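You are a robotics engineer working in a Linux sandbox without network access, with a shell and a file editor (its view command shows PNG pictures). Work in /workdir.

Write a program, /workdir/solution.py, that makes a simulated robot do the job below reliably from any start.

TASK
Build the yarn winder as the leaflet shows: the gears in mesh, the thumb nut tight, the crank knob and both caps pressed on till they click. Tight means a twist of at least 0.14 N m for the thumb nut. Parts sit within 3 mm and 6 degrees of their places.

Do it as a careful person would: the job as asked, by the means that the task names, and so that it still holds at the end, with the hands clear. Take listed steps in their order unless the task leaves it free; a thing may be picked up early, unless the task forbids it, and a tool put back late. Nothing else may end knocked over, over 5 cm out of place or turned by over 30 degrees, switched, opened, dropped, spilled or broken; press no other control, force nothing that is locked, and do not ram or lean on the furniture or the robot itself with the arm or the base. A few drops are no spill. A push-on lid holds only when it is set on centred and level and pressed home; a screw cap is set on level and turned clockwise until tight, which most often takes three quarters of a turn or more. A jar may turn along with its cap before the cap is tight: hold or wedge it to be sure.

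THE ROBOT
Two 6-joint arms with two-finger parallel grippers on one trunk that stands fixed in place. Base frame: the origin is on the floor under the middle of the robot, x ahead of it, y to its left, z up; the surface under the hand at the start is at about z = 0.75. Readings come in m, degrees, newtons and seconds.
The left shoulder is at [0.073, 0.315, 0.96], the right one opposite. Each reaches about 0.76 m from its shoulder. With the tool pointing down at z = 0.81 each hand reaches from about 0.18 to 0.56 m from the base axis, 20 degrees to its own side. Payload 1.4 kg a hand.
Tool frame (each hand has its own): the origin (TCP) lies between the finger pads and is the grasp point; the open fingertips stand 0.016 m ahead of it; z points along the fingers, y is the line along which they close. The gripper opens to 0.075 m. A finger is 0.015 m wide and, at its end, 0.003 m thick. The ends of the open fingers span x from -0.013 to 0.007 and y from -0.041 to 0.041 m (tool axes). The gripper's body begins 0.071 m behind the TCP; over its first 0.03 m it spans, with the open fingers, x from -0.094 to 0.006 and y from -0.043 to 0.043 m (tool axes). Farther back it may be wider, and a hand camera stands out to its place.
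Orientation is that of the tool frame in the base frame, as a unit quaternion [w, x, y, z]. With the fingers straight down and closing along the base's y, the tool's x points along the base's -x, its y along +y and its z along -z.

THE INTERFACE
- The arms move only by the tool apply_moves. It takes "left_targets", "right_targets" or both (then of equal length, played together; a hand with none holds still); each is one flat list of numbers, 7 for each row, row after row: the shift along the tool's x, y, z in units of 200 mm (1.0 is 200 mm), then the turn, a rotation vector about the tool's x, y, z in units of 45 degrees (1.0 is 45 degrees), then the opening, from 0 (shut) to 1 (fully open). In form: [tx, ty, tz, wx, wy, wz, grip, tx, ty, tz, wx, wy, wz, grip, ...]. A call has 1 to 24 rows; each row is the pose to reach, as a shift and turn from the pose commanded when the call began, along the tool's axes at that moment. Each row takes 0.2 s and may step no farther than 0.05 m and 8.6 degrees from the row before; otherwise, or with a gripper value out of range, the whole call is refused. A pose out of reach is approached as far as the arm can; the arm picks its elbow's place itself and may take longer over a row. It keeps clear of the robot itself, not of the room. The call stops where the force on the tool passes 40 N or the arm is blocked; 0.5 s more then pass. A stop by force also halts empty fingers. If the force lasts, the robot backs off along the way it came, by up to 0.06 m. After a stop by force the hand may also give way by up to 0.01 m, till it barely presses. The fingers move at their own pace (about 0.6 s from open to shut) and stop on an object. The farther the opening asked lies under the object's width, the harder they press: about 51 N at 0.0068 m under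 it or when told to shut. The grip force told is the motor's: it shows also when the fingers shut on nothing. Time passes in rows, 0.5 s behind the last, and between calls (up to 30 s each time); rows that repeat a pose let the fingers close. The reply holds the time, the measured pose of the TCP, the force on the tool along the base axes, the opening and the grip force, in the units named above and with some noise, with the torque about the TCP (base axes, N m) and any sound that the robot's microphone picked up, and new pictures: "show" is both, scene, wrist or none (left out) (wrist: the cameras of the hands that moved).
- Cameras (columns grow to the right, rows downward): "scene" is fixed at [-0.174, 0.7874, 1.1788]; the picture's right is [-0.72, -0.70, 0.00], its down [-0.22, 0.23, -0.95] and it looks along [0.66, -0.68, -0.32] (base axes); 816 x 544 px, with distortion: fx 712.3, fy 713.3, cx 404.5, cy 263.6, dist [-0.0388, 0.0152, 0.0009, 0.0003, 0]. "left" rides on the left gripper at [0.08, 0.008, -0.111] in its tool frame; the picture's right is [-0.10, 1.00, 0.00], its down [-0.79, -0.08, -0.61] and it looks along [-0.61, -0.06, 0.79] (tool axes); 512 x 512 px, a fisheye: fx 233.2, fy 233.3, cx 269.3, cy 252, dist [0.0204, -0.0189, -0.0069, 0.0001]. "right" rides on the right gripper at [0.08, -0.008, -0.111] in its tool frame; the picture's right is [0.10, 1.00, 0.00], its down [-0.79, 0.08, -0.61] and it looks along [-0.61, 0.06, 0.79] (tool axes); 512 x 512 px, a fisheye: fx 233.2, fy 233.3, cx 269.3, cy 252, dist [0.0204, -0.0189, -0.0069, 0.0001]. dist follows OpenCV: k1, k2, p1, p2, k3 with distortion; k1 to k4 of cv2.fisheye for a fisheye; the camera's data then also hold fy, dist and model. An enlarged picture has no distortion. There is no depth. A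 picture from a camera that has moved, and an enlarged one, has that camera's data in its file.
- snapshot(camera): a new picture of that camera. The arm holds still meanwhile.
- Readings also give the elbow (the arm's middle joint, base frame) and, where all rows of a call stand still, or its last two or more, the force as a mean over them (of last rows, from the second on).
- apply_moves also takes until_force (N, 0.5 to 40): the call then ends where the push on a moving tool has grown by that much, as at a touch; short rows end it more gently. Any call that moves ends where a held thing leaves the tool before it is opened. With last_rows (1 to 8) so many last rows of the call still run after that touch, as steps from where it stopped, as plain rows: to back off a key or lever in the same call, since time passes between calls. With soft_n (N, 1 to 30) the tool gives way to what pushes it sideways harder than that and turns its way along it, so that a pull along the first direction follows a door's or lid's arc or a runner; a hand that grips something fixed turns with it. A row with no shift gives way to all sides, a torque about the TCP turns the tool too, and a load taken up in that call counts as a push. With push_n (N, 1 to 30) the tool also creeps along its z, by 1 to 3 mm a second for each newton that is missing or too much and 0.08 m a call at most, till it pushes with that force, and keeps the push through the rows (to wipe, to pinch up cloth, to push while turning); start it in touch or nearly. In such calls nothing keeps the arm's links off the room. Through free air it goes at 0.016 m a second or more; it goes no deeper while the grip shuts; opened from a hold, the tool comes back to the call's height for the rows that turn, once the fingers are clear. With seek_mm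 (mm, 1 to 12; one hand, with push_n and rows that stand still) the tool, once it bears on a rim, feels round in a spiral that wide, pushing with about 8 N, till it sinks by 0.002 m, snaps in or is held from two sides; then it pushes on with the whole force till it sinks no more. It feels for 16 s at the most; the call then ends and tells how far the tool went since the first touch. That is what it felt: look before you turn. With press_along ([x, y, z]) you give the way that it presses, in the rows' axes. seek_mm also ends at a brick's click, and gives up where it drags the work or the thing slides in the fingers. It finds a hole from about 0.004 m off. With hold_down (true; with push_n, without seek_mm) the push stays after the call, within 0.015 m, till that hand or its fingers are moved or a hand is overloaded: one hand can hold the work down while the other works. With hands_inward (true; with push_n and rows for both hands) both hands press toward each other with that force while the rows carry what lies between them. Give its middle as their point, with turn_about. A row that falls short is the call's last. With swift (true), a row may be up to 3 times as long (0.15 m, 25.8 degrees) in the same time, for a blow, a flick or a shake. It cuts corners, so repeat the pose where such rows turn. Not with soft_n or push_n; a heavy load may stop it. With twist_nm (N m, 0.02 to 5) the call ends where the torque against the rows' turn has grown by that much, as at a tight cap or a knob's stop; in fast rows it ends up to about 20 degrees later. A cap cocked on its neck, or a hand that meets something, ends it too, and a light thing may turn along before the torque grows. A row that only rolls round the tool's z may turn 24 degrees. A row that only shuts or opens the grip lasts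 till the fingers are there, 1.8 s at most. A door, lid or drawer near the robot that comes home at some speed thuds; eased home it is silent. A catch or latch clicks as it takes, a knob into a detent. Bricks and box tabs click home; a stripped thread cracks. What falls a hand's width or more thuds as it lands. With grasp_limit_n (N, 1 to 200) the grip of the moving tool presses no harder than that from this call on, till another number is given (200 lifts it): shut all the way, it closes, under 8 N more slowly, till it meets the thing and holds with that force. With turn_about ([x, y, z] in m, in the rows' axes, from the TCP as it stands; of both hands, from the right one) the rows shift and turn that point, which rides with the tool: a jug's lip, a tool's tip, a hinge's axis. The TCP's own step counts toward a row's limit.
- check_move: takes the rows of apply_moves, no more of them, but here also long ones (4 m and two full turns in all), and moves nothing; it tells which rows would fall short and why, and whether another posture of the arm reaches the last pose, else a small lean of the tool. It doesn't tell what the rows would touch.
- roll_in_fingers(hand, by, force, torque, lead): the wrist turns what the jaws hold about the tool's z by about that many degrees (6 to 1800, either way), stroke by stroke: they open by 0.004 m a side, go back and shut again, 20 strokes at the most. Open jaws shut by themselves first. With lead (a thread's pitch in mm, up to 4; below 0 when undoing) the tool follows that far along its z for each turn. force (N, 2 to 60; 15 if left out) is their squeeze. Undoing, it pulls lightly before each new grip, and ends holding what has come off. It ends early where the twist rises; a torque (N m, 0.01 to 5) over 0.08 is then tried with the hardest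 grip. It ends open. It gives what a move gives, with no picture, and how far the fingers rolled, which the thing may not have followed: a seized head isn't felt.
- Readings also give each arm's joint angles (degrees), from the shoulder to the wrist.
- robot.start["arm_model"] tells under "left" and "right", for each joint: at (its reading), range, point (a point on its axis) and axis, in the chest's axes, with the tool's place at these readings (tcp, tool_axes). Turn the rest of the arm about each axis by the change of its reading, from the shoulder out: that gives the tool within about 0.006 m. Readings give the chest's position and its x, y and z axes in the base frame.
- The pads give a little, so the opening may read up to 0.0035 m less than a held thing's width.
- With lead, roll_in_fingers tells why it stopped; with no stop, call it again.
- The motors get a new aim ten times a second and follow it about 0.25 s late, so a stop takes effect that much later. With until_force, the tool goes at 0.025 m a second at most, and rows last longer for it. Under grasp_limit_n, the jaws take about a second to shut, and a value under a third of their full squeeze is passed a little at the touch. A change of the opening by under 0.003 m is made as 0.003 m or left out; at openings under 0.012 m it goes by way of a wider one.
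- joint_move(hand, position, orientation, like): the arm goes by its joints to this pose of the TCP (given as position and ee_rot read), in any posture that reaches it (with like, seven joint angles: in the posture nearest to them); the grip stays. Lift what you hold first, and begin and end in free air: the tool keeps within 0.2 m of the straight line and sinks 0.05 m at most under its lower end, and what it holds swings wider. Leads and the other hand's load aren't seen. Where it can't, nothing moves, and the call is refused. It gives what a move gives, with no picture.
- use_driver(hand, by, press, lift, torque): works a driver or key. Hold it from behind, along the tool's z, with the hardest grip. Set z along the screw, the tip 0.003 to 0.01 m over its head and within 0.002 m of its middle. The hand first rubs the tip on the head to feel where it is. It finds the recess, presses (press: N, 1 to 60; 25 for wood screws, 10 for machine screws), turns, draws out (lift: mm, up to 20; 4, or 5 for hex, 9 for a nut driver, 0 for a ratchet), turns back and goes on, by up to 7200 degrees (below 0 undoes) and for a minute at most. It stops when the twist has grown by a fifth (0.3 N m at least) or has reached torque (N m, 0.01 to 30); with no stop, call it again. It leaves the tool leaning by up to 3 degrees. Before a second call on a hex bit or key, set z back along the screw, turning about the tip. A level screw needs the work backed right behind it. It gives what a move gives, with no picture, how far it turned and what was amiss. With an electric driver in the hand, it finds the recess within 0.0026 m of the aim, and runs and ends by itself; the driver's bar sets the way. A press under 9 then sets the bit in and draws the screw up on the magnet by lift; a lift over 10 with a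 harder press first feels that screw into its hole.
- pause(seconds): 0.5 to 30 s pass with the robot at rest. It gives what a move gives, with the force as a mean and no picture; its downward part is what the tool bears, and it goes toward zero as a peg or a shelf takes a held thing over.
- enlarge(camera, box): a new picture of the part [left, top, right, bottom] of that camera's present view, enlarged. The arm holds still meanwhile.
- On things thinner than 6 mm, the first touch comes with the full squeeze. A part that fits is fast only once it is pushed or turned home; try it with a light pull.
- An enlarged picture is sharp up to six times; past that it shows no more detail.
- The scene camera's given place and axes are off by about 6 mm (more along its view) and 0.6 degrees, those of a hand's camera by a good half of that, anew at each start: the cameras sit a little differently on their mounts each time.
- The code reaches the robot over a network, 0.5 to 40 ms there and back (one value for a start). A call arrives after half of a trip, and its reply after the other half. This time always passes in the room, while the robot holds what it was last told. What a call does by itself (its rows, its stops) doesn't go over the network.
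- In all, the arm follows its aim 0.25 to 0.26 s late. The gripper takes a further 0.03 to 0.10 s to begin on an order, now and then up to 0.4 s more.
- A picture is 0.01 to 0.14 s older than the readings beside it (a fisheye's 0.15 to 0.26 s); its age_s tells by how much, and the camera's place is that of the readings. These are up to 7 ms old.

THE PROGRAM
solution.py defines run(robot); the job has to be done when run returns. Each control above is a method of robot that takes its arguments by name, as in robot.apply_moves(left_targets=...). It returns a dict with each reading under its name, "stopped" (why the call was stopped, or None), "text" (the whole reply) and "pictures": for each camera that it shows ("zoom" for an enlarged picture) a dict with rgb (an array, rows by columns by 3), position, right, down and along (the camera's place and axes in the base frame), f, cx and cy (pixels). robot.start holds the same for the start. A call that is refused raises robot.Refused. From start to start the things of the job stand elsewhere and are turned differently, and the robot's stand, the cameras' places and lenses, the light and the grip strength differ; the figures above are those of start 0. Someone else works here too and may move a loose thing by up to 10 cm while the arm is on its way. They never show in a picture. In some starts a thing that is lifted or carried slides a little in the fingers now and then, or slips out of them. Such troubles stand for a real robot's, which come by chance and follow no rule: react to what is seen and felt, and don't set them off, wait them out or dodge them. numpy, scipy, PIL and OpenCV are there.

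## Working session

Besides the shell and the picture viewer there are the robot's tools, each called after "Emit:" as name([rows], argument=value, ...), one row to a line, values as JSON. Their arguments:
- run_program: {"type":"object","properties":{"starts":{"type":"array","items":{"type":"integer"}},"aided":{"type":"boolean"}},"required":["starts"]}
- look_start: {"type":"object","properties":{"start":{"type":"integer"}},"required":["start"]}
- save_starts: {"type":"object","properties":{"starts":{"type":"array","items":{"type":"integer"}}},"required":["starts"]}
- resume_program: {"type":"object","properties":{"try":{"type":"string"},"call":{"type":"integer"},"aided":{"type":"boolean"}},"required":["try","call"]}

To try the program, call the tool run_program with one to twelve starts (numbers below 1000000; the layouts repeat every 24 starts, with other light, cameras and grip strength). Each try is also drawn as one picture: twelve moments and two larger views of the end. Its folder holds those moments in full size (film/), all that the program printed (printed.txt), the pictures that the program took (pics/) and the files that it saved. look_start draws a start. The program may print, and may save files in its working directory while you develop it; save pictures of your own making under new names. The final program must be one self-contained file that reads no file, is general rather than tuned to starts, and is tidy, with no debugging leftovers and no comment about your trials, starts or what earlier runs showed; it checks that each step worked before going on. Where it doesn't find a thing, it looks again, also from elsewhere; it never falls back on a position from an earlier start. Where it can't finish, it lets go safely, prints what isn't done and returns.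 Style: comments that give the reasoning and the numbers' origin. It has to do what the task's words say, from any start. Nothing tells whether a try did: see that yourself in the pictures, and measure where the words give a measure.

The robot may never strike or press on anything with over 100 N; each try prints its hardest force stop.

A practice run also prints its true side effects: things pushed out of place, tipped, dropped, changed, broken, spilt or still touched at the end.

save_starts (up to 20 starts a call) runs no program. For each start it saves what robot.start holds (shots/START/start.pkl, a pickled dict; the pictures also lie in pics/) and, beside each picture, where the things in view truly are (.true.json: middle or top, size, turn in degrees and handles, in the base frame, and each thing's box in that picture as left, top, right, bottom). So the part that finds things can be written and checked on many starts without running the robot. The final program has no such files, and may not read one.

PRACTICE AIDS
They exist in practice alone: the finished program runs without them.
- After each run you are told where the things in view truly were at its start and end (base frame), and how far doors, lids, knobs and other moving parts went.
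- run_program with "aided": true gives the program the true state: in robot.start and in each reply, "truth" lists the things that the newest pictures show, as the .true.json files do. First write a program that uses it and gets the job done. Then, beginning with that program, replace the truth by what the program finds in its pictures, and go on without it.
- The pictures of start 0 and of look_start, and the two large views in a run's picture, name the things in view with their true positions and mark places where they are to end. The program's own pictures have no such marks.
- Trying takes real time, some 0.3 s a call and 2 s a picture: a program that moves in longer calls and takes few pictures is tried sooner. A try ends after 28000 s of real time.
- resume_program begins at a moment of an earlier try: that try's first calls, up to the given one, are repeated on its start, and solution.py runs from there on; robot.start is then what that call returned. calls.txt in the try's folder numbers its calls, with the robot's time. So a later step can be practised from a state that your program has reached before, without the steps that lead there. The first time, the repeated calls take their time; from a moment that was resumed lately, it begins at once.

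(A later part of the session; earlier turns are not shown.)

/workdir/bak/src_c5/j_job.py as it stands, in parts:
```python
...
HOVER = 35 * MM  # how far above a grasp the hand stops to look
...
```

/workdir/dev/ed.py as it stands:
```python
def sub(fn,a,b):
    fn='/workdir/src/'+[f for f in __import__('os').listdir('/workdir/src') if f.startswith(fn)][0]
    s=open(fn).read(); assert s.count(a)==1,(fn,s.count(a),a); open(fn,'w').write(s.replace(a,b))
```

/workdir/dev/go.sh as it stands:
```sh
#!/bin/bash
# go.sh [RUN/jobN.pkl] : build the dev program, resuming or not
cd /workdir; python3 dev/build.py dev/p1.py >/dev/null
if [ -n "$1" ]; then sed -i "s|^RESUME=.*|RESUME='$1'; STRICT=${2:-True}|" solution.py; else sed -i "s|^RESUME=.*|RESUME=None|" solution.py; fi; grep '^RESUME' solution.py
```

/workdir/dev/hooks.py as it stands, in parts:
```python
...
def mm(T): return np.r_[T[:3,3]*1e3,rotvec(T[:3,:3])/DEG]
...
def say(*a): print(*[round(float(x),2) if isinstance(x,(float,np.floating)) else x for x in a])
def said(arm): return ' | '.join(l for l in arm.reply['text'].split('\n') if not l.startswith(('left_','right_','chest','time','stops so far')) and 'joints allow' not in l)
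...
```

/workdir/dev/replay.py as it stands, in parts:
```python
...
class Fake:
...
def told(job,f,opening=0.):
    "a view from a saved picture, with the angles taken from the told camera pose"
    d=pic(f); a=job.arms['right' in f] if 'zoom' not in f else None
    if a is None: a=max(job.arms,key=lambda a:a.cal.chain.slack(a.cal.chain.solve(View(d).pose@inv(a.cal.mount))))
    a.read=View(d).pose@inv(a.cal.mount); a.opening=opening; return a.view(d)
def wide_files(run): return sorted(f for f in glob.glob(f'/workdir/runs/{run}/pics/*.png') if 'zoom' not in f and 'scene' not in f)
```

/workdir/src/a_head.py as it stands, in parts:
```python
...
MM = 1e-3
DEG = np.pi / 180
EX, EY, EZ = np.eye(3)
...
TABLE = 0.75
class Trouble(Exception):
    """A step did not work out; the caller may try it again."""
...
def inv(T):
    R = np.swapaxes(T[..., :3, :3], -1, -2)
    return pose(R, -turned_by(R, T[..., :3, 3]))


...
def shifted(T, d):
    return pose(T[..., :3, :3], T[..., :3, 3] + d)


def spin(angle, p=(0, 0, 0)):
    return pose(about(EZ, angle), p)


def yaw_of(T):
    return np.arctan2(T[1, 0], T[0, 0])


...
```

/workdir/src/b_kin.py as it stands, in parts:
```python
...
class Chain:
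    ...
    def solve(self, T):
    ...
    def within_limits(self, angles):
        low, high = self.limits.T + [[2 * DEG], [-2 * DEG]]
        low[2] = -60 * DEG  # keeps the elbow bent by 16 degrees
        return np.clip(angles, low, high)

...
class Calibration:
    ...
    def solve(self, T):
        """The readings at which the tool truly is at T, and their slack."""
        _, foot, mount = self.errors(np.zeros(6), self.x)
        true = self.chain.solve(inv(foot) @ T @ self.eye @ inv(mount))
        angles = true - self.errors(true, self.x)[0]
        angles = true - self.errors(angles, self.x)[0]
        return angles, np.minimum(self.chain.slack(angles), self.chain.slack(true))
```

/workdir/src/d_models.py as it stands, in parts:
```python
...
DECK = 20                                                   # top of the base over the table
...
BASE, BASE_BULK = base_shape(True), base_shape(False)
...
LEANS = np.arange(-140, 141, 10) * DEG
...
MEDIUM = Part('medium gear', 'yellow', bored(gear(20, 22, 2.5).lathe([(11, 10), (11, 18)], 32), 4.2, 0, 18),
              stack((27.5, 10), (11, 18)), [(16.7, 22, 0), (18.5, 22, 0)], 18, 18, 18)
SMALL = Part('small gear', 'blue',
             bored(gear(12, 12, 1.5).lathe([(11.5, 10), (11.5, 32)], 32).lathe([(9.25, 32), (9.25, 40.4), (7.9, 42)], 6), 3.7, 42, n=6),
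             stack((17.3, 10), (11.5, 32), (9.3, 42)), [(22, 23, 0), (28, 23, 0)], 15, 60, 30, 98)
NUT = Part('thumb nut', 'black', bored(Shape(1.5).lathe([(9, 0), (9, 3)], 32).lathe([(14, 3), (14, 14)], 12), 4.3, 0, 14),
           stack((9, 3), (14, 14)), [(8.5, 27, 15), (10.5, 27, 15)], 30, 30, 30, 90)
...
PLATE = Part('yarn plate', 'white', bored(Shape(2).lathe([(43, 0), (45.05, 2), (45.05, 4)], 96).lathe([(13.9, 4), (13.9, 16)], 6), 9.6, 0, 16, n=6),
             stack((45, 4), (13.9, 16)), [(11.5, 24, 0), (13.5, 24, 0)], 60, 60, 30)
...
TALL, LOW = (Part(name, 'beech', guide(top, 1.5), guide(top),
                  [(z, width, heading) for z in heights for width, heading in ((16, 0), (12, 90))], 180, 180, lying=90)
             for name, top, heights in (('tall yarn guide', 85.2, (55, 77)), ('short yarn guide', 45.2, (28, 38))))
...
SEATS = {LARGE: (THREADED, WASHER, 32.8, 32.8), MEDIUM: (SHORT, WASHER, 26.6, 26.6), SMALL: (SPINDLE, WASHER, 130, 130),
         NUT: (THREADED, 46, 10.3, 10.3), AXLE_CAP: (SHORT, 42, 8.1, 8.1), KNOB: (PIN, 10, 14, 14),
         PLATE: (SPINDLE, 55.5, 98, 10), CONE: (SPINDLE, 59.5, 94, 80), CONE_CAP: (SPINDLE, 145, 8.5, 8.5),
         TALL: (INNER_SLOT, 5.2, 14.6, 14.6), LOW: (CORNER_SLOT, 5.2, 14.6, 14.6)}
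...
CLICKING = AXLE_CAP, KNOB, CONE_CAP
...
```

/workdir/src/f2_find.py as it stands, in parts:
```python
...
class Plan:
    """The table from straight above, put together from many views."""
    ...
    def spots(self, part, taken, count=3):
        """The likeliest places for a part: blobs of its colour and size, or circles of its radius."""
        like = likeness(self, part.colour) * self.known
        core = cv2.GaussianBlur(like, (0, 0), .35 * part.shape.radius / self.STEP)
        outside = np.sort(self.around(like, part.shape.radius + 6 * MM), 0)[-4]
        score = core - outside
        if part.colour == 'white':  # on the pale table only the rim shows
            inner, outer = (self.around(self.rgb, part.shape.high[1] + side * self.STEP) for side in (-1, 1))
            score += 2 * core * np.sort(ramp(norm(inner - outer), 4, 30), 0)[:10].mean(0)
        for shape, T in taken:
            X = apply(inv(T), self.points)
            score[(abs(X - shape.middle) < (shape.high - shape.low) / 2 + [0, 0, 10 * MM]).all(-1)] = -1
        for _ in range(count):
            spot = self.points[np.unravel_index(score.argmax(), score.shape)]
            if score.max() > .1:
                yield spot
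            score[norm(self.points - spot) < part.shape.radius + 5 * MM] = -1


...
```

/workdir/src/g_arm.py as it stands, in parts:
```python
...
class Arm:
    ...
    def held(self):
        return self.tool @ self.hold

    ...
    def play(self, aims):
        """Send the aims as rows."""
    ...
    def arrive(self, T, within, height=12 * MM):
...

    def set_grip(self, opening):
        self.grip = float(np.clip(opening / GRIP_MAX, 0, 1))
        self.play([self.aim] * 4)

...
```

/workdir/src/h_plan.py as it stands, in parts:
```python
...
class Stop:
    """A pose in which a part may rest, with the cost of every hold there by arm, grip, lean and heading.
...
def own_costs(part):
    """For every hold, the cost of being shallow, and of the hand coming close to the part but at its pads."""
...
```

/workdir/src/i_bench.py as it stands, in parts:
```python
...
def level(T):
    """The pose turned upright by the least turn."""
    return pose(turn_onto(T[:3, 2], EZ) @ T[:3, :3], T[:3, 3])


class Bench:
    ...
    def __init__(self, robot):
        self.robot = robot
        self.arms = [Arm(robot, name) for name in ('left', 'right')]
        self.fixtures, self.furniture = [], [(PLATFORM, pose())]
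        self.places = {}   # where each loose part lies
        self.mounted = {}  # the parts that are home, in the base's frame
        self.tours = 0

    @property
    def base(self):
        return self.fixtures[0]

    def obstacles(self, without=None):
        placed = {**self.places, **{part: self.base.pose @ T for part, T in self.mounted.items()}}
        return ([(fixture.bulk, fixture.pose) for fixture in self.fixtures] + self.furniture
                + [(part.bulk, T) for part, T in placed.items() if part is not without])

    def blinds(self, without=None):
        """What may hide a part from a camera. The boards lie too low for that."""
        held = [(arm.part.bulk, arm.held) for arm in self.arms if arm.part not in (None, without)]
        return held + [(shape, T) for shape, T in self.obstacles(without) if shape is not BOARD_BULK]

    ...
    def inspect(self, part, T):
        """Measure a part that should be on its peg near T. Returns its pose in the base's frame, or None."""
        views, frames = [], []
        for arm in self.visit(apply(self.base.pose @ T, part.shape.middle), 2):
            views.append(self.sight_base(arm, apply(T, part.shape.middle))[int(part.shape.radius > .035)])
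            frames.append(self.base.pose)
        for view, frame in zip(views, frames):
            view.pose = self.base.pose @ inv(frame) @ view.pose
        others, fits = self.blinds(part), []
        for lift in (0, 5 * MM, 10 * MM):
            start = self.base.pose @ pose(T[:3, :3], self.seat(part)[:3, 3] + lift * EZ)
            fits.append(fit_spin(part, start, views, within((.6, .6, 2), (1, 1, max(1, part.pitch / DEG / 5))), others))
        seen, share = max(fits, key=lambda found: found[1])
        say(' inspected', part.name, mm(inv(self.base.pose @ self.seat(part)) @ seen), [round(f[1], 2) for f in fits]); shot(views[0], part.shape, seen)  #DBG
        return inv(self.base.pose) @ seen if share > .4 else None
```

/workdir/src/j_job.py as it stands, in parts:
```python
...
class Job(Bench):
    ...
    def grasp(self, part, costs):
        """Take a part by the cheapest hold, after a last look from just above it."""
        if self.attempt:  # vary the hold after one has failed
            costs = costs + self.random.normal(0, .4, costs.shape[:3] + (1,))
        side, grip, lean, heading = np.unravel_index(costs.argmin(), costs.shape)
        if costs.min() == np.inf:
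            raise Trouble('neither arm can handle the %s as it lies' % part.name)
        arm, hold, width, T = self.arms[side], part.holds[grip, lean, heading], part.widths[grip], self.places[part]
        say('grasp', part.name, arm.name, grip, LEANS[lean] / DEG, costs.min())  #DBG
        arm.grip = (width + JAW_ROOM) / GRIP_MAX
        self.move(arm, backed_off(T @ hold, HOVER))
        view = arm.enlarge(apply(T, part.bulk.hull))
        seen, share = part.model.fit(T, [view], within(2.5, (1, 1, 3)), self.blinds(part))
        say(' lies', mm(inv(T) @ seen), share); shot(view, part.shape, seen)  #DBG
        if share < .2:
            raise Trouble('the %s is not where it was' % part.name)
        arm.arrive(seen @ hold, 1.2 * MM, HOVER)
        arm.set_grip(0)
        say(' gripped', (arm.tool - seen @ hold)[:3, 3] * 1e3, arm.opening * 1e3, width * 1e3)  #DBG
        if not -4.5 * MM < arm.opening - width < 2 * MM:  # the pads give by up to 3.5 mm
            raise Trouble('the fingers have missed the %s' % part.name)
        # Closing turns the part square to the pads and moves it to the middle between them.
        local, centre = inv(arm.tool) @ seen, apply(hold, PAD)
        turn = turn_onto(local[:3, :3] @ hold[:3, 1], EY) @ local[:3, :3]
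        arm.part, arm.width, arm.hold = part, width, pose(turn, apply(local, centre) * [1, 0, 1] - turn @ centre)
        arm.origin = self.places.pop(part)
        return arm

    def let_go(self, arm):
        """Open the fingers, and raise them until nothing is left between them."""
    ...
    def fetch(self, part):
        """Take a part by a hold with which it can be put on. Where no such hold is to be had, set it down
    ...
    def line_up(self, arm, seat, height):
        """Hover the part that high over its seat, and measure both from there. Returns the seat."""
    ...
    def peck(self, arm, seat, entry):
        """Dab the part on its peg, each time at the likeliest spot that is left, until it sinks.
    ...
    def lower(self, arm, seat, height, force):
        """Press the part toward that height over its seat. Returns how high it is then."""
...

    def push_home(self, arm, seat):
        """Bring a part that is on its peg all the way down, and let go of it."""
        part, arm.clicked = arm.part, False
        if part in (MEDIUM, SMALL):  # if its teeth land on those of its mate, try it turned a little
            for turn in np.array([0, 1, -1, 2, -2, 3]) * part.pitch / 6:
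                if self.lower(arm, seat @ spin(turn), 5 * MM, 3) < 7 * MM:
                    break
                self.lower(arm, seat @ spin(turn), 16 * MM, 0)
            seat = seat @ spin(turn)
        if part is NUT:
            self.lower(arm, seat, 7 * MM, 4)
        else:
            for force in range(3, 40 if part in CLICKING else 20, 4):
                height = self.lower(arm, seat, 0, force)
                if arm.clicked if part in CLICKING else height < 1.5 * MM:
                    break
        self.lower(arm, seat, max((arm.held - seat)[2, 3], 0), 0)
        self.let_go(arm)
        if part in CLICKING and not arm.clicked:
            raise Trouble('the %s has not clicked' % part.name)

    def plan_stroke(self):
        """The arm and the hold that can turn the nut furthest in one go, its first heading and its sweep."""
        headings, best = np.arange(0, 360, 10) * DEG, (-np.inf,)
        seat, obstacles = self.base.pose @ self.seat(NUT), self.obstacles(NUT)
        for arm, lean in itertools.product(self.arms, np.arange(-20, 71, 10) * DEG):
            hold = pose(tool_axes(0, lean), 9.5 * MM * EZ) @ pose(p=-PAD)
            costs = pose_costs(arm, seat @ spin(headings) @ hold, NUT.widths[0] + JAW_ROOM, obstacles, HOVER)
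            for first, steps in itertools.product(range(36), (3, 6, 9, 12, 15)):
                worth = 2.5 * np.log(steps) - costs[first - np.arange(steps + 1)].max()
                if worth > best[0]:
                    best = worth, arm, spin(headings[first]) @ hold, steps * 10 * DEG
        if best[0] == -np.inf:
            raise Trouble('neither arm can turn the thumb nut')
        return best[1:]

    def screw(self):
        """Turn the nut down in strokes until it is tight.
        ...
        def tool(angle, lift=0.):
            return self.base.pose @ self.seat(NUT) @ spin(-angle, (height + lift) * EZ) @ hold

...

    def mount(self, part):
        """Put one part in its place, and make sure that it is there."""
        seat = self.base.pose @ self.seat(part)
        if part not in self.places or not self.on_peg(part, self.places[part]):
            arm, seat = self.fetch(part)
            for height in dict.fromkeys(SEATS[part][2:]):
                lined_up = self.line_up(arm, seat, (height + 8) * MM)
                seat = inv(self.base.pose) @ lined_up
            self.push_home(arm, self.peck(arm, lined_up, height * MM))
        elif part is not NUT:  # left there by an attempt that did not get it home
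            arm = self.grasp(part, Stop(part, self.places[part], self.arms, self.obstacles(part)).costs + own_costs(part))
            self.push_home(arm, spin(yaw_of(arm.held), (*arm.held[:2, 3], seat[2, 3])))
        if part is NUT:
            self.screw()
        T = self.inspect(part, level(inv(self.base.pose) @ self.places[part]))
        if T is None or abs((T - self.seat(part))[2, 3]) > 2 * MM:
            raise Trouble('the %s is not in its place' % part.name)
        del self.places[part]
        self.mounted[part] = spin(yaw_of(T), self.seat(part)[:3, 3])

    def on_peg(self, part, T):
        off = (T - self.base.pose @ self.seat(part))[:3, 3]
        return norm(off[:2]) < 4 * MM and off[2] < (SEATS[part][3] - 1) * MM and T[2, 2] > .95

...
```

View /workdir/m0.png

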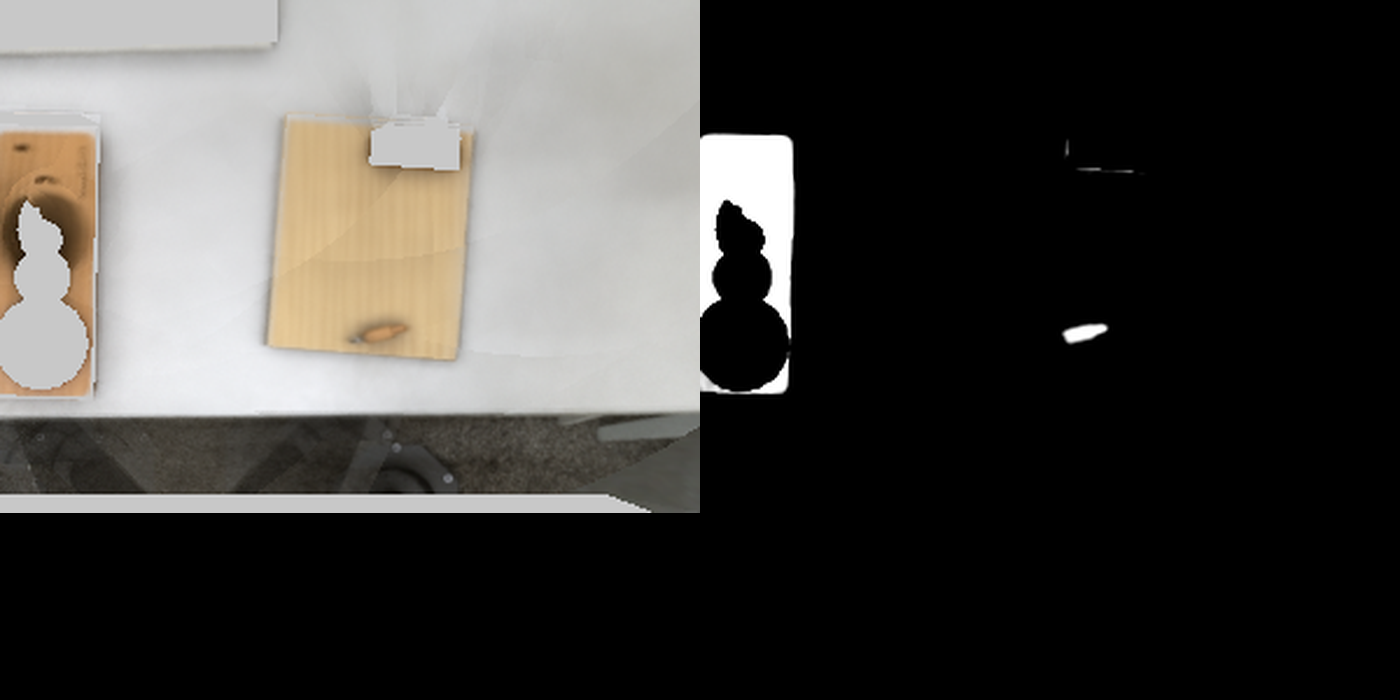

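```bash
cd /workdir && cat > dev/t.py <<'E'
exec(open('/workdir/dev/ed.py').read())
sub('f2',"""        core = cv2.GaussianBlur(like, (0, 0), .35 * part.shape.radius / self.STEP)
""","""        if part.colour == 'beech':  # the base is of the same wood
            like *= self.points[..., 2] < TABLE + DECK * MM
        core = cv2.GaussianBlur(like, (0, 0), .35 * min(part.shape.radius, 2 * part.shape.high[0]) / self.STEP)
""")
sub('g',"""    def set_grip(self, opening):
""","""    def pulse(self, T, point, force):
        \"\"\"Press down hard and ease off again in one call; a call that ends under load counts as blocked.
        Returns False without pressing if a joint's spring would be wound up by over 20 degrees.\"\"\"
        angles = self.cal.solve(T)[0]
        load = self.load(angles, point, 1)
        if abs(force * load).max() > 20 * DEG or (abs(self.cal.chain.within_limits(angles + force * load) - angles - force * load) > 0).any():
            return False
        forces = np.r_[np.linspace(3, force, 10), force, force, force, np.linspace(force, 3, 9), 3, 3]
        self.play(self.cal.chain.tool(angles + np.outer(forces, load)))
        return True

    def set_grip(self, opening):
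""")
sub('j',"""        arm.arrive(seen @ hold, 1.2 * MM, HOVER)
        arm.set_grip(0)
""","""        if arm.arrive(seen @ hold, 1.2 * MM, HOVER) > 4 * MM:
            raise Trouble('the fingers do not get round the %s' % part.name)
        arm.clicked = False
        arm.set_grip(0)
""")
a=open('src/j_job.py').read(); i=a.index('    def push_home'); j=a.index('    def plan_stroke')
sub('j',a[i:j],'''    def push_home(self, arm, seat):
        """Bring a part that is on its peg down as far as this hold allows, and let go of it. True if it is home."""
        part = arm.part
        if part in (MEDIUM, SMALL, PLATE):  # if it lands on its mate's teeth or corners, try it turned a little
            for turn in np.array([0, 1, -1, 2, -2, 3]) * part.pitch / 6:
                if self.lower(arm, seat @ spin(turn), 3 * MM, 3) < 6.5 * MM:
                    break
                self.lower(arm, seat @ spin(turn), 16 * MM, 0)
            seat = seat @ spin(turn)
        height = self.lower(arm, seat, 7 * MM * (part is NUT), 3.5)

        def home():
            if arm.clicked:
                self.clicked.add(part)
            return part in self.clicked if part in CLICKING else height < 1.5 * MM or part is NUT

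        # Push fits take up to 25 N, and the joints' friction swallows about 5 N more.
        for force in range(8, 37 if part in CLICKING else 25, 4):
            if home() or not arm.pulse(shifted(seat @ inv(arm.hold), max(height - 1 * MM, 0) * EZ), seat[:3, 3], force):
                break
            height = (arm.held - seat)[2, 3]
            say('   pulse', force, mm(inv(seat) @ arm.held), said(arm))  #DBG
        self.lower(arm, seat, max(height, 0), 0)
        self.let_go(arm)
        return home()

    def press_again(self, part):
        """Take a part that sits too high on its peg from as nearly above as can be, and push it home."""
        costs = Stop(part, self.places[part], self.arms, self.obstacles(part)).costs + own_costs(part)
        arm = self.grasp(part, costs + 8 * (1 - np.cos(LEANS))[:, None])
        return self.push_home(arm, spin(yaw_of(arm.held), (*arm.held[:2, 3], (self.base.pose @ self.seat(part))[2, 3])))

''')
a=open('src/j_job.py').read(); i=a.index('    def mount'); j=a.index('    def on_peg')
sub('j',a[i:j],'''    def put_on(self, part):
        if part is PLATE:  # it will hide the hexagon that it has to suit
            T = self.inspect(SMALL, self.mounted[SMALL])
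            if T is not None:
                self.mounted[SMALL] = spin(yaw_of(T), self.mounted[SMALL][:3, 3])
        arm, seat = self.fetch(part)
        for height in dict.fromkeys(SEATS[part][2:]):
            lined_up = self.line_up(arm, seat, (height + 8) * MM)
            seat = inv(self.base.pose) @ lined_up
        self.push_home(arm, self.peck(arm, lined_up, height * MM))

    def mount(self, part):
        """Put one part in its place, and make sure that it is there."""
        if part not in self.places or not self.on_peg(part, self.places[part]):
            self.put_on(part)
        if part is NUT:
            self.screw()
        for second in (False, True):
            T = self.inspect(part, level(inv(self.base.pose) @ self.places[part]))
            if T is None:
                raise Trouble('the %s is not on its peg' % part.name)
            if abs((T - self.seat(part))[2, 3]) < 2.3 * MM and (part in self.clicked or part not in CLICKING):
                del self.places[part]
                self.mounted[part] = spin(yaw_of(T), self.seat(part)[:3, 3])
                return
            self.places[part] = self.base.pose @ T
            if not second and part is not NUT:
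                self.press_again(part)
        raise Trouble('the %s does not go home' % part.name)

''')
sub('j',"""    def push_home(self, arm, seat):
        \"\"\"Bring a part that is on its peg down as far as this hold allows, and let go of it. True if it is home.\"\"\"""","""    def push_home(self, arm, seat):
        \"\"\"Bring a part that is on its peg down as far as this hold allows, and let go of it.\"\"\"""")
sub('j',"""
        def home():
            if arm.clicked:
                self.clicked.add(part)
            return part in self.clicked if part in CLICKING else height < 1.5 * MM or part is NUT

""","")
sub('j',"""            if home() or not arm.pulse(""","""            home = arm.clicked if part in CLICKING else height < 1.5 * MM or part is NUT
            if home or not arm.pulse(""")
sub('j',"""        self.lower(arm, seat, max(height, 0), 0)
        self.let_go(arm)
        return home()
""","""        if arm.clicked:
            self.clicked.add(part)
        self.lower(arm, seat, max(height, 0), 0)
        self.let_go(arm)
""")
sub('j',"        return self.push_home(arm, spin(","        self.push_home(arm, spin(")
sub('i',"""        self.tours = 0
""","""        self.clicked = set()  # those that were heard to click
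        self.tours = 0
""")
sub('i',"""        others, fits = self.blinds(part), []
""","""        others, fits = self.blinds(part), []
""")
sub('i',"""        return ([(fixture.bulk, fixture.pose) for fixture in self.fixtures] + self.furniture""","""        return ([(fixture.bulk, fixture.pose) for fixture in self.fixtures] + self.furniture""")
sub('g',"""        if abs(force * load).max() > 20 * DEG or (abs(self.cal.chain.within_limits(angles + force * load) - angles - force * load) > 0).any():
            return False
""","""        peak, (low, high) = angles + force * load, self.cal.chain.limits.T
        if abs(force * load).max() > 20 * DEG or (peak < low).any() or (peak > high).any():
            return False
""")
E
python3 dev/t.py; cat >> dev/hooks.py <<'E'
_resume=resume
def resume(robot,fn):
    job=_resume(robot,fn); job.__dict__.setdefault('clicked',set()); return job
E
cat > dev/t.py <<'E'
exec(open('/workdir/dev/replay.py').read())
job=load('runs/035_start5/job730.pkl',Fake(5))
V=[told(job,f) for f in wide_files('035_start5')[-18:]]
plan=Plan(V,job.fixtures,job.blinds())
sp=list(plan.spots(LOW,[t for t in job.blinds(LOW) if t[0] is not BASE_BULK])); print(np.array(sp))
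E
OMP_NUM_THREADS=1 python3 dev/t.py; grep -n "def inspect" -A16 src/i_bench.py | head -5; dev/go.sh
```

```text
[[ 0.34 -0.21  0.76]
 [ 0.52 -0.22  0.76]]
214:    def inspect(self, part, T):
215-        """Measure a part that should be on its peg near T. Returns its pose in the base's frame, or None."""
216-        views, frames = [], []
217-        for arm in self.visit(apply(self.base.pose @ T, part.shape.middle), 2):
218-            views.append(self.sight_base(arm, apply(T, part.shape.middle))[int(part.shape.radius > .035)])
RESUME=None
```

Emit:
run_program(starts=[9,10,11,12,13,14,15,16,17,18])

```text
start 9: the program ran to its end; ended at 1523 s after 759 calls; force stops 0; side effects: none; picture: runs/040_start9/film.png
truly, at the start (base frame, m): yarn winder base middle [0.452, 0.089, 0.827], turned -22.0 degrees; large gear middle [0.535, 0.483, 0.77], turned 139.0 degrees; medium gear middle [0.379, 0.25, 0.759], turned 89.0 degrees; small gear middle [0.442, 0.328, 0.779], turned -180.0 degrees; yarn plate middle [0.342, -0.24, 0.766], turned -153.0 degrees; winding cone middle [0.511, -0.335, 0.768], turned 4.0 degrees; tall yarn guide middle [0.542, -0.186, 0.814], turned -91.0 degrees; short yarn guide middle [0.541, -0.246, 0.794], turned -91.0 degrees; thumb nut middle [0.387, 0.505, 0.76], turned 123.0 degrees; axle cap middle [0.435, 0.442, 0.764], turned -60.0 degrees; crank knob middle [0.515, 0.279, 0.76], turned -135.0 degrees; cone cap middle [0.335, -0.093, 0.764], turned -92.0 degrees; gear board middle [0.455, 0.395, 0.754], turned -90.0 degrees; cone board middle [0.447, -0.175, 0.762], turned -91.0 degrees; yarn winder leaflet middle [0.725, 0.103, 0.883], turned -90.0 degrees
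truly, at the end (base frame, m): yarn winder base middle [0.45, 0.089, 0.827], turned -23.0 degrees; large gear middle [0.37, 0.123, 0.787], turned 141.0 degrees; medium gear middle [0.434, 0.096, 0.784], turned -22.0 degrees; small gear middle [0.472, 0.08, 0.796], turned -40.0 degrees; yarn plate middle [0.472, 0.08, 0.815], turned -160.0 degrees; winding cone middle [0.472, 0.08, 0.853], turned 63.0 degrees; tall yarn guide middle [0.535, 0.053, 0.81], turned -23.0 degrees; short yarn guide middle [0.577, 0.062, 0.79], turned -23.0 degrees; thumb nut middle [0.37, 0.124, 0.805], turned 37.0 degrees; axle cap middle [0.434, 0.096, 0.8], turned 179.0 degrees; crank knob middle [0.344, 0.144, 0.807], turned 121.0 degrees; cone cap middle [0.472, 0.08, 0.903], turned -78.0 degrees; gear board middle [0.455, 0.395, 0.754], turned -90.0 degrees; cone board middle [0.445, -0.175, 0.762], turned -91.0 degrees
END 11 759 1523 2766 136 434

start 10: the program ran to its end; ended at 2052 s after 1000 calls; force stops 0; side effects: none; picture: runs/040_start10/film.png
truly, at the start (base frame, m): yarn winder base middle [0.517, -0.051, 0.827], turned -164.0 degrees; large gear middle [0.556, 0.339, 0.77], turned 166.0 degrees; medium gear middle [0.544, 0.124, 0.763], turned 145.0 degrees; small gear middle [0.463, 0.103, 0.771], turned -156.0 degrees; yarn plate middle [0.407, -0.372, 0.766], turned -176.0 degrees; winding cone middle [0.572, -0.242, 0.8], turned -16.0 degrees; tall yarn guide middle [0.607, -0.318, 0.814], turned -73.0 degrees; short yarn guide middle [0.624, -0.375, 0.794], turned -73.0 degrees; thumb nut middle [0.431, 0.301, 0.765], turned -71.0 degrees; axle cap middle [0.441, 0.361, 0.759], turned -173.0 degrees; crank knob middle [0.399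, 0.188, 0.779], turned 91.0 degrees; cone cap middle [0.432, -0.257, 0.764], turned 179.0 degrees; gear board middle [0.478, 0.245, 0.754], turned -89.0 degrees; cone board middle [0.513, -0.336, 0.762], turned -73.0 degrees
truly, at the end (base frame, m): yarn winder base middle [0.511, -0.036, 0.827], turned -169.0 degrees; large gear middle [0.597, -0.02, 0.787], turned 176.0 degrees; medium gear middle [0.528, -0.033, 0.784], turned 120.0 degrees; small gear middle [0.488, -0.04, 0.796], turned -158.0 degrees; yarn plate middle [0.488, -0.04, 0.815], turned -98.0 degrees; winding cone middle [0.488, -0.04, 0.853], turned 9.0 degrees; tall yarn guide middle [0.42, -0.053, 0.81], turned 11.0 degrees; short yarn guide middle [0.39, -0.084, 0.79], turned 11.0 degrees; thumb nut middle [0.597, -0.02, 0.805], turned -110.0 degrees; axle cap middle [0.528, -0.033, 0.8], turned -14.0 degrees; crank knob middle [0.564, -0.018, 0.807], turned 30.0 degrees; cone cap middle [0.488, -0.04, 0.903], turned -158.0 degrees; cone board middle [0.511, -0.335, 0.762], turned -73.0 degrees; gear board middle [0.478, 0.245, 0.754], turned -89.0 degrees
fitting the crank knob: no clear way for the right arm.
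withdrawing the right hand: no clear way for the right arm.
fitting the crank knob: the left arm stopped (out of reach).
END 11 1000 2052 3597 166 548

start 11: the program ran to its end; ended at 1491 s after 778 calls; force stops 0; side effects: none; picture: runs/040_start11/film.png
truly, at the start (base frame, m): yarn winder base middle [0.318, 0.133, 0.827], turned -171.0 degrees; large gear middle [0.417, 0.435, 0.77], turned -90.0 degrees; medium gear middle [0.241, 0.394, 0.767], turned 170.0 degrees; small gear middle [0.438, 0.312, 0.779], turned -123.0 degrees; yarn plate middle [0.28, -0.229, 0.766], turned -170.0 degrees; winding cone middle [0.461, -0.045, 0.768], turned -178.0 degrees; tall yarn guide middle [0.467, -0.206, 0.814], turned -93.0 degrees; short yarn guide middle [0.465, -0.266, 0.794], turned -93.0 degrees; thumb nut middle [0.27, 0.474, 0.765], turned 81.0 degrees; axle cap middle [0.318, 0.524, 0.756], turned -111.0 degrees; crank knob middle [0.303, 0.301, 0.768], turned 76.0 degrees; cone cap middle [0.387, -0.208, 0.764], turned -101.0 degrees; gear board middle [0.355, 0.395, 0.754], turned -90.0 degrees; cone board middle [0.373, -0.192, 0.762], turned -93.0 degrees; yarn winder leaflet middle [0.614, 0.146, 0.883], turned -90.0 degrees
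truly, at the end (base frame, m): yarn winder base middle [0.318, 0.134, 0.827], turned -170.0 degrees; large gear middle [0.405, 0.149, 0.787], turned -14.0 degrees; medium gear middle [0.336, 0.137, 0.784], turned 135.0 degrees; small gear middle [0.295, 0.131, 0.796], turned 49.0 degrees; yarn plate middle [0.28, -0.229, 0.766], turned -170.0 degrees; winding cone middle [0.461, -0.045, 0.768], turned -178.0 degrees; tall yarn guide middle [0.467, -0.206, 0.814], turned -93.0 degrees; short yarn guide middle [0.465, -0.266, 0.794], turned -93.0 degrees; thumb nut middle [0.405, 0.149, 0.805], turned -16.0 degrees; axle cap middle [0.336, 0.137, 0.8], turned 167.0 degrees; crank knob middle [0.437, 0.141, 0.808], turned 143.0 degrees; cone cap middle [0.387, -0.208, 0.764], turned -101.0 degrees; gear board middle [0.355, 0.395, 0.754], turned -90.0 degrees; cone board middle [0.373, -0.192, 0.762], turned -93.0 degrees
fitting the crank knob: the crank knob is not on its peg.
fitting the crank knob: the right arm stopped (out of reach).
fitting the crank knob: the crank knob is nowhere to be seen.
END 5 778 1491 2539 121 545

start 12: the program ran to its end; ended at 1425 s after 724 calls; force stops 0; side effects: none; picture: runs/040_start12/film.png
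truly, at the start (base frame, m): yarn winder base middle [0.453, 0.115, 0.827], turned -89.0 degrees; large gear middle [0.464, 0.491, 0.77], turned 1.0 degrees; medium gear middle [0.3, 0.274, 0.763], turned -178.0 degrees; small gear middle [0.467, 0.302, 0.779], turned -145.0 degrees; yarn plate middle [0.401, -0.211, 0.766], turned -6.0 degrees; winding cone middle [0.504, -0.096, 0.8], turned 118.0 degrees; tall yarn guide middle [0.518, -0.205, 0.814], turned -104.0 degrees; short yarn guide middle [0.504, -0.264, 0.794], turned -104.0 degrees; thumb nut middle [0.453, 0.382, 0.765], turned 102.0 degrees; axle cap middle [0.392, 0.448, 0.764], turned 6.0 degrees; crank knob middle [0.405, 0.342, 0.768], turned -177.0 degrees; cone cap middle [0.268, -0.197, 0.756], turned 89.0 degrees; gear board middle [0.405, 0.395, 0.754], turned -90.0 degrees; cone board middle [0.429, -0.173, 0.762], turned -104.0 degrees; yarn winder leaflet middle [0.66, 0.209, 0.883], turned -90.0 degrees
truly, at the end (base frame, m): yarn winder base middle [0.454, 0.115, 0.827], turned -90.0 degrees; large gear middle [0.453, 0.203, 0.787], turned 73.0 degrees; medium gear middle [0.454, 0.132, 0.784], turned -69.0 degrees; small gear middle [0.454, 0.092, 0.796], turned -86.0 degrees; yarn plate middle [0.401, -0.211, 0.766], turned -6.0 degrees; winding cone middle [0.504, -0.096, 0.8], turned 118.0 degrees; tall yarn guide middle [0.518, -0.205, 0.814], turned -104.0 degrees; short yarn guide middle [0.504, -0.264, 0.794], turned -104.0 degrees; thumb nut middle [0.454, 0.203, 0.805], turned 91.0 degrees; axle cap middle [0.454, 0.133, 0.8], turned 22.0 degrees; crank knob middle [0.463, 0.235, 0.807], turned -157.0 degrees; cone cap middle [0.268, -0.197, 0.756], turned 89.0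 degrees; gear board middle [0.405, 0.395, 0.754], turned -90.0 degrees; cone board middle [0.429, -0.173, 0.762], turned -104.0 degrees
fitting the crank knob: the crank knob is not on its peg.
fitting the crank knob: the left arm stopped (out of reach).
fitting the crank knob: the crank knob is nowhere to be seen.
END 5 724 1425 2416 120 540

start 13: the program ran to its end; ended at 1615 s after 783 calls; force stops 0; side effects: none; picture: runs/040_start13/film.png
truly, at the start (base frame, m): yarn winder base middle [0.461, -0.05, 0.827], turned -107.0 degrees; large gear middle [0.527, 0.301, 0.77], turned -117.0 degrees; medium gear middle [0.503, 0.195, 0.767], turned -91.0 degrees; small gear middle [0.581, 0.163, 0.779], turned 143.0 degrees; yarn plate middle [0.361, -0.39, 0.763], turned -166.0 degrees; winding cone middle [0.684, -0.216, 0.768], turned -128.0 degrees; tall yarn guide middle [0.6, -0.335, 0.814], turned -90.0 degrees; short yarn guide middle [0.6, -0.395, 0.794], turned -90.0 degrees; thumb nut middle [0.414, 0.303, 0.765], turned 146.0 degrees; axle cap middle [0.43, 0.262, 0.764], turned 89.0 degrees; crank knob middle [0.428, 0.202, 0.779], turned 89.0 degrees; cone cap middle [0.483, -0.287, 0.764], turned 85.0 degrees; cone board middle [0.505, -0.325, 0.762], turned -90.0 degrees; gear board middle [0.51, 0.255, 0.754], turned -91.0 degrees
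truly, at the end (base frame, m): yarn winder base middle [0.459, -0.048, 0.827], turned -107.0 degrees; large gear middle [0.485, 0.036, 0.787], turned 114.0 degrees; medium gear middle [0.464, -0.032, 0.784], turned 76.0 degrees; small gear middle [0.452, -0.071, 0.796], turned 118.0 degrees; yarn plate middle [0.451, -0.071, 0.815], turned -2.0 degrees; winding cone middle [0.452, -0.071, 0.853], turned -52.0 degrees; tall yarn guide middle [0.432, -0.136, 0.81], turned -107.0 degrees; short yarn guide middle [0.445, -0.177, 0.79], turned -107.0 degrees; thumb nut middle [0.485, 0.036, 0.805], turned 43.0 degrees; axle cap middle [0.464, -0.032, 0.8], turned 157.0 degrees; crank knob middle [0.471, 0.066, 0.807], turned 52.0 degrees; cone cap middle [0.452, -0.071, 0.903], turned 87.0 degrees; cone board middle [0.503, -0.325, 0.762], turned -90.0 degrees; gear board middle [0.51, 0.255, 0.754], turned -91.0 degrees
END 11 783 1615 2795 126 416

start 14: the program ran to its end; ended at 457 s after 222 calls; force stops 0; side effects: none; picture: runs/040_start14/film.png
truly, at the start (base frame, m): yarn winder base middle [0.489, 0.036, 0.827], turned 153.0 degrees; large gear middle [0.591, 0.424, 0.77], turned 94.0 degrees; medium gear middle [0.566, 0.223, 0.763], turned -141.0 degrees; small gear middle [0.57, 0.303, 0.779], turned 75.0 degrees; yarn plate middle [0.399, -0.189, 0.766], turned -155.0 degrees; winding cone middle [0.481, -0.096, 0.768], turned 14.0 degrees; tall yarn guide middle [0.596, -0.243, 0.814], turned -86.0 degrees; short yarn guide middle [0.6, -0.303, 0.794], turned -86.0 degrees; thumb nut middle [0.446, 0.393, 0.765], turned 141.0 degrees; axle cap middle [0.433, 0.331, 0.764], turned -68.0 degrees; crank knob middle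 [0.435, 0.224, 0.76], turned -179.0 degrees; cone cap middle [0.546, -0.298, 0.764], turned 141.0 degrees; cone board middle [0.501, -0.239, 0.762], turned -86.0 degrees; gear board middle [0.505, 0.345, 0.754], turned -90.0 degrees
truly, at the end (base frame, m): yarn winder base middle [0.489, 0.036, 0.827], turned 153.0 degrees; large gear middle [0.567, -0.004, 0.787], turned 108.0 degrees; medium gear middle [0.504, 0.029, 0.784], turned -171.0 degrees; yarn plate middle [0.399, -0.189, 0.766], turned -155.0 degrees; winding cone middle [0.481, -0.096, 0.768], turned 14.0 degrees; tall yarn guide middle [0.596, -0.243, 0.814], turned -86.0 degrees; short yarn guide middle [0.6, -0.303, 0.794], turned -86.0 degrees; thumb nut middle [0.446, 0.393, 0.765], turned 141.0 degrees; axle cap middle [0.433, 0.331, 0.764], turned -68.0 degrees; crank knob middle [0.435, 0.224, 0.76], turned -179.0 degrees; cone cap middle [0.546, -0.298, 0.764], turned 141.0 degrees; yarn winder leaflet middle [0.77, 0.016, 0.883], turned -88.0 degrees; cone board middle [0.501, -0.239, 0.762], turned -86.0 degrees; gear board middle [0.505, 0.345, 0.754], turned -90.0 degrees
r way for the left arm.
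withdrawing the left hand: no clear way for the left arm.
withdrawing the left hand: no clear way for the left arm.
fitting the medium gear: no clear way for the left arm.
withdrawing the left hand: no clear way for the left arm.
withdrawing the left hand: no clear way for the left arm.
withdrawing the left hand: no clear way for the left arm.
fitting the medium gear: no clear way for the left arm.
withdrawing the left hand: no clear way for the left arm.
withdrawing the left hand: no clear way for the left arm.
withdrawing the left hand: no clear way for the left arm.
END 1 222 457 650 65 406

start 15: the program ran to its end; ended at 1742 s after 985 calls; force stops 1, the hardest at 40 N; side effects: none; picture: runs/040_start15/film.png
truly, at the start (base frame, m): yarn winder base middle [0.488, 0.11, 0.827], turned -89.0 degrees; large gear middle [0.521, 0.524, 0.768], turned 100.0 degrees; medium gear middle [0.367, 0.248, 0.759], turned 54.0 degrees; small gear middle [0.437, 0.325, 0.779], turned 24.0 degrees; yarn plate middle [0.351, -0.253, 0.765], turned -164.0 degrees; winding cone middle [0.551, -0.12, 0.8], turned -96.0 degrees; tall yarn guide middle [0.579, -0.193, 0.814], turned -96.0 degrees; short yarn guide middle [0.573, -0.253, 0.794], turned -96.0 degrees; thumb nut middle [0.357, 0.513, 0.762], turned -128.0 degrees; axle cap middle [0.404, 0.372, 0.764], turned -15.0 degrees; crank knob middle [0.351, 0.352, 0.779], turned 90.0 degrees; cone cap middle [0.348, -0.027, 0.756], turned -47.0 degrees; gear board middle [0.432, 0.407, 0.754], turned -90.0 degrees; cone board middle [0.485, -0.174, 0.762], turned -96.0 degrees; yarn winder leaflet middle [0.725, 0.195, 0.883], turned -89.0 degrees
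truly, at the end (base frame, m): yarn winder base middle [0.49, 0.11, 0.827], turned -90.0 degrees; large gear middle [0.49, 0.197, 0.787], turned -33.0 degrees; medium gear middle [0.491, 0.127, 0.784], turned -35.0 degrees; small gear middle [0.491, 0.086, 0.796], turned 72.0 degrees; yarn plate middle [0.351, -0.253, 0.765], turned -164.0 degrees; winding cone middle [0.551, -0.12, 0.8], turned -96.0 degrees; tall yarn guide middle [0.579, -0.193, 0.814], turned -96.0 degrees; short yarn guide middle [0.573, -0.253, 0.794], turned -96.0 degrees; thumb nut middle [0.49, 0.198, 0.804], turned 135.0 degrees; axle cap middle [0.404, 0.372, 0.764], turned -15.0 degrees; crank knob middle [0.351, 0.352, 0.779], turned 90.0 degrees; cone cap middle [0.348, -0.027, 0.756], turned -47.0 degrees; gear board middle [0.431, 0.407, 0.754], turned -90.0 degrees; cone board middle [0.485, -0.174, 0.762], turned -96.0 degrees
fitting the thumb nut: the thumb nut does not go down.
fitting the thumb nut: the left arm stopped (out of reach).
fitting the thumb nut: the left arm stopped (stopped in row 2 (left hand): the force on the tool passed its limit at 40 N (the readings are from after the stop); the commanded pose is now the measured one).
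END 3 985 1742 3628 142 511

start 16: the program ran to its end; ended at 400 s after 186 calls; force stops 0; side effects: none; picture: runs/040_start16/film.png
truly, at the start (base frame, m): yarn winder base middle [0.469, -0.063, 0.827], turned 147.0 degrees; large gear middle [0.608, 0.36, 0.768], turned -91.0 degrees; medium gear middle [0.572, 0.166, 0.767], turned 134.0 degrees; small gear middle [0.396, 0.132, 0.771], turned 37.0 degrees; yarn plate middle [0.487, -0.428, 0.765], turned -129.0 degrees; winding cone middle [0.566, -0.243, 0.8], turned 17.0 degrees; tall yarn guide middle [0.584, -0.339, 0.814], turned -95.0 degrees; short yarn guide middle [0.579, -0.399, 0.794], turned -95.0 degrees; thumb nut middle [0.486, 0.349, 0.765], turned -136.0 degrees; axle cap middle [0.492, 0.256, 0.764], turned -30.0 degrees; crank knob middle [0.481, 0.178, 0.768], turned 79.0 degrees; cone cap middle [0.458, -0.283, 0.764], turned -26.0 degrees; cone board middle [0.49, -0.322, 0.762], turned -95.0 degrees; gear board middle [0.501, 0.257, 0.754], turned -96.0 degrees
truly, at the end (base frame, m): yarn winder base middle [0.469, -0.063, 0.827], turned 147.0 degrees; large gear middle [0.543, -0.111, 0.787], turned -153.0 degrees; medium gear middle [0.572, 0.166, 0.767], turned 134.0 degrees; small gear middle [0.396, 0.132, 0.771], turned 37.0 degrees; yarn plate middle [0.487, -0.428, 0.765], turned -129.0 degrees; winding cone middle [0.566, -0.243, 0.8], turned 17.0 degrees; tall yarn guide middle [0.584, -0.339, 0.814], turned -95.0 degrees; short yarn guide middle [0.579, -0.399, 0.794], turned -95.0 degrees; thumb nut middle [0.486, 0.349, 0.765], turned -136.0 degrees; axle cap middle [0.492, 0.256, 0.764], turned -30.0 degrees; crank knob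 middle [0.483, 0.177, 0.768], turned 8.0 degrees; cone cap middle [0.458, -0.283, 0.764], turned -26.0 degrees; cone board middle [0.49, -0.322, 0.762], turned -95.0 degrees; yarn winder leaflet middle [0.765, 0.054, 0.883], turned -91.0 degrees; gear board middle [0.501, 0.257, 0.754], turned -96.0 degrees
ear way for the left arm.
withdrawing the left hand: no clear way for the left arm.
withdrawing the left hand: no clear way for the left arm.
fitting the large gear: no clear way for the left arm.
withdrawing the left hand: no clear way for the left arm.
withdrawing the left hand: no clear way for the left arm.
withdrawing the left hand: no clear way for the left arm.
fitting the large gear: no clear way for the left arm.
withdrawing the left hand: no clear way for the left arm.
withdrawing the left hand: no clear way for the left arm.
withdrawing the left hand: no clear way for the left arm.
END 0 186 400 561 59 404

start 17: the program ran to its end; ended at 1736 s after 836 calls; force stops 0; side effects: none; picture: runs/040_start17/film.png
truly, at the start (base frame, m): yarn winder base middle [0.485, -0.049, 0.827], turned -87.0 degrees; large gear middle [0.512, 0.358, 0.768], turned 147.0 degrees; medium gear middle [0.479, 0.165, 0.767], turned 7.0 degrees; small gear middle [0.54, 0.18, 0.779], turned -90.0 degrees; yarn plate middle [0.407, -0.329, 0.766], turned 99.0 degrees; winding cone middle [0.629, -0.261, 0.768], turned -88.0 degrees; tall yarn guide middle [0.548, -0.333, 0.814], turned -86.0 degrees; short yarn guide middle [0.552, -0.393, 0.794], turned -86.0 degrees; thumb nut middle [0.355, 0.282, 0.765], turned 163.0 degrees; axle cap middle [0.362, 0.361, 0.759], turned 3.0 degrees; crank knob middle [0.373, 0.114, 0.76], turned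 167.0 degrees; cone cap middle [0.317, -0.33, 0.761], turned -79.0 degrees; gear board middle [0.455, 0.245, 0.754], turned -90.0 degrees; cone board middle [0.453, -0.329, 0.762], turned -86.0 degrees
truly, at the end (base frame, m): yarn winder base middle [0.486, -0.048, 0.827], turned -86.0 degrees; large gear middle [0.48, 0.039, 0.787], turned 101.0 degrees; medium gear middle [0.485, -0.031, 0.784], turned -74.0 degrees; small gear middle [0.488, -0.071, 0.796], turned -5.0 degrees; yarn plate middle [0.407, -0.329, 0.766], turned 99.0 degrees; winding cone middle [0.629, -0.261, 0.768], turned -88.0 degrees; tall yarn guide middle [0.548, -0.333, 0.814], turned -86.0 degrees; short yarn guide middle [0.552, -0.393, 0.794], turned -86.0 degrees; thumb nut middle [0.48, 0.04, 0.805], turned 36.0 degrees; axle cap middle [0.485, -0.031, 0.8], turned -150.0 degrees; crank knob middle [0.474, 0.072, 0.807], turned 129.0 degrees; cone cap middle [0.317, -0.33, 0.761], turned -79.0 degrees; cone board middle [0.453, -0.329, 0.762], turned -86.0 degrees; gear board middle [0.455, 0.245, 0.754], turned -90.0 degrees
fitting the small gear: the small gear is not where it was.
fitting the small gear: the left arm stopped (out of reach).
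fitting the crank knob: the crank knob is not on its peg.
fitting the crank knob: the crank knob is nowhere to be seen.
fitting the crank knob: the left arm stopped (out of reach).
END 5 836 1736 2661 152 542

start 18: the program ran to its end; ended at 2053 s after 1000 calls; force stops 0; side effects: none; picture: runs/040_start18/film.png
truly, at the start (base frame, m): yarn winder base middle [0.491, 0.056, 0.827], turned 111.0 degrees; large gear middle [0.525, 0.438, 0.77], turned -39.0 degrees; medium gear middle [0.394, 0.261, 0.767], turned -171.0 degrees; small gear middle [0.517, 0.281, 0.779], turned -1.0 degrees; yarn plate middle [0.466, -0.3, 0.766], turned -113.0 degrees; winding cone middle [0.567, -0.181, 0.8], turned -10.0 degrees; tall yarn guide middle [0.558, -0.263, 0.814], turned -88.0 degrees; short yarn guide middle [0.56, -0.323, 0.794], turned -88.0 degrees; thumb nut middle [0.354, 0.396, 0.765], turned 3.0 degrees; axle cap middle [0.365, 0.469, 0.756], turned -44.0 degrees; crank knob middle [0.346, 0.206, 0.76], turned 161.0 degrees; cone cap middle [0.334, -0.083, 0.756], turned -45.0 degrees; gear board middle [0.455, 0.345, 0.754], turned -90.0 degrees; cone board middle [0.463, -0.256, 0.762], turned -88.0 degrees
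truly, at the end (base frame, m): yarn winder base middle [0.491, 0.055, 0.827], turned 110.0 degrees; large gear middle [0.522, -0.028, 0.787], turned -105.0 degrees; medium gear middle [0.497, 0.038, 0.784], turned 42.0 degrees; small gear middle [0.483, 0.077, 0.796], turned -38.0 degrees; yarn plate middle [0.466, -0.3, 0.766], turned -113.0 degrees; winding cone middle [0.567, -0.181, 0.8], turned -10.0 degrees; tall yarn guide middle [0.558, -0.263, 0.814], turned -88.0 degrees; short yarn guide middle [0.56, -0.323, 0.794], turned -88.0 degrees; thumb nut middle [0.521, -0.028, 0.805], turned -39.0 degrees; axle cap middle [0.497, 0.038, 0.8], turned 151.0 degrees; crank knob middle [0.496, -0.053, 0.806], turned -154.0 degrees; cone cap middle [0.334, -0.083, 0.756], turned -45.0 degrees; gear board middle [0.455, 0.345, 0.754], turned -90.0 degrees; cone board middle [0.463, -0.256, 0.762], turned -88.0 degrees
fitting the axle cap: no clear way for the left arm.
withdrawing the left hand: no clear way for the left arm.
withdrawing the left hand: the left arm stopped (out of reach).
withdrawing the left hand: the left arm stopped (out of reach).
fitting the axle cap: the right arm stopped (out of reach).
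fitting the crank knob: the crank knob is not on its peg.
fitting the crank knob: the crank knob is nowhere to be seen.
fitting the crank knob: the right arm stopped (out of reach).
END 5 1000 2053 3310 179 546
```

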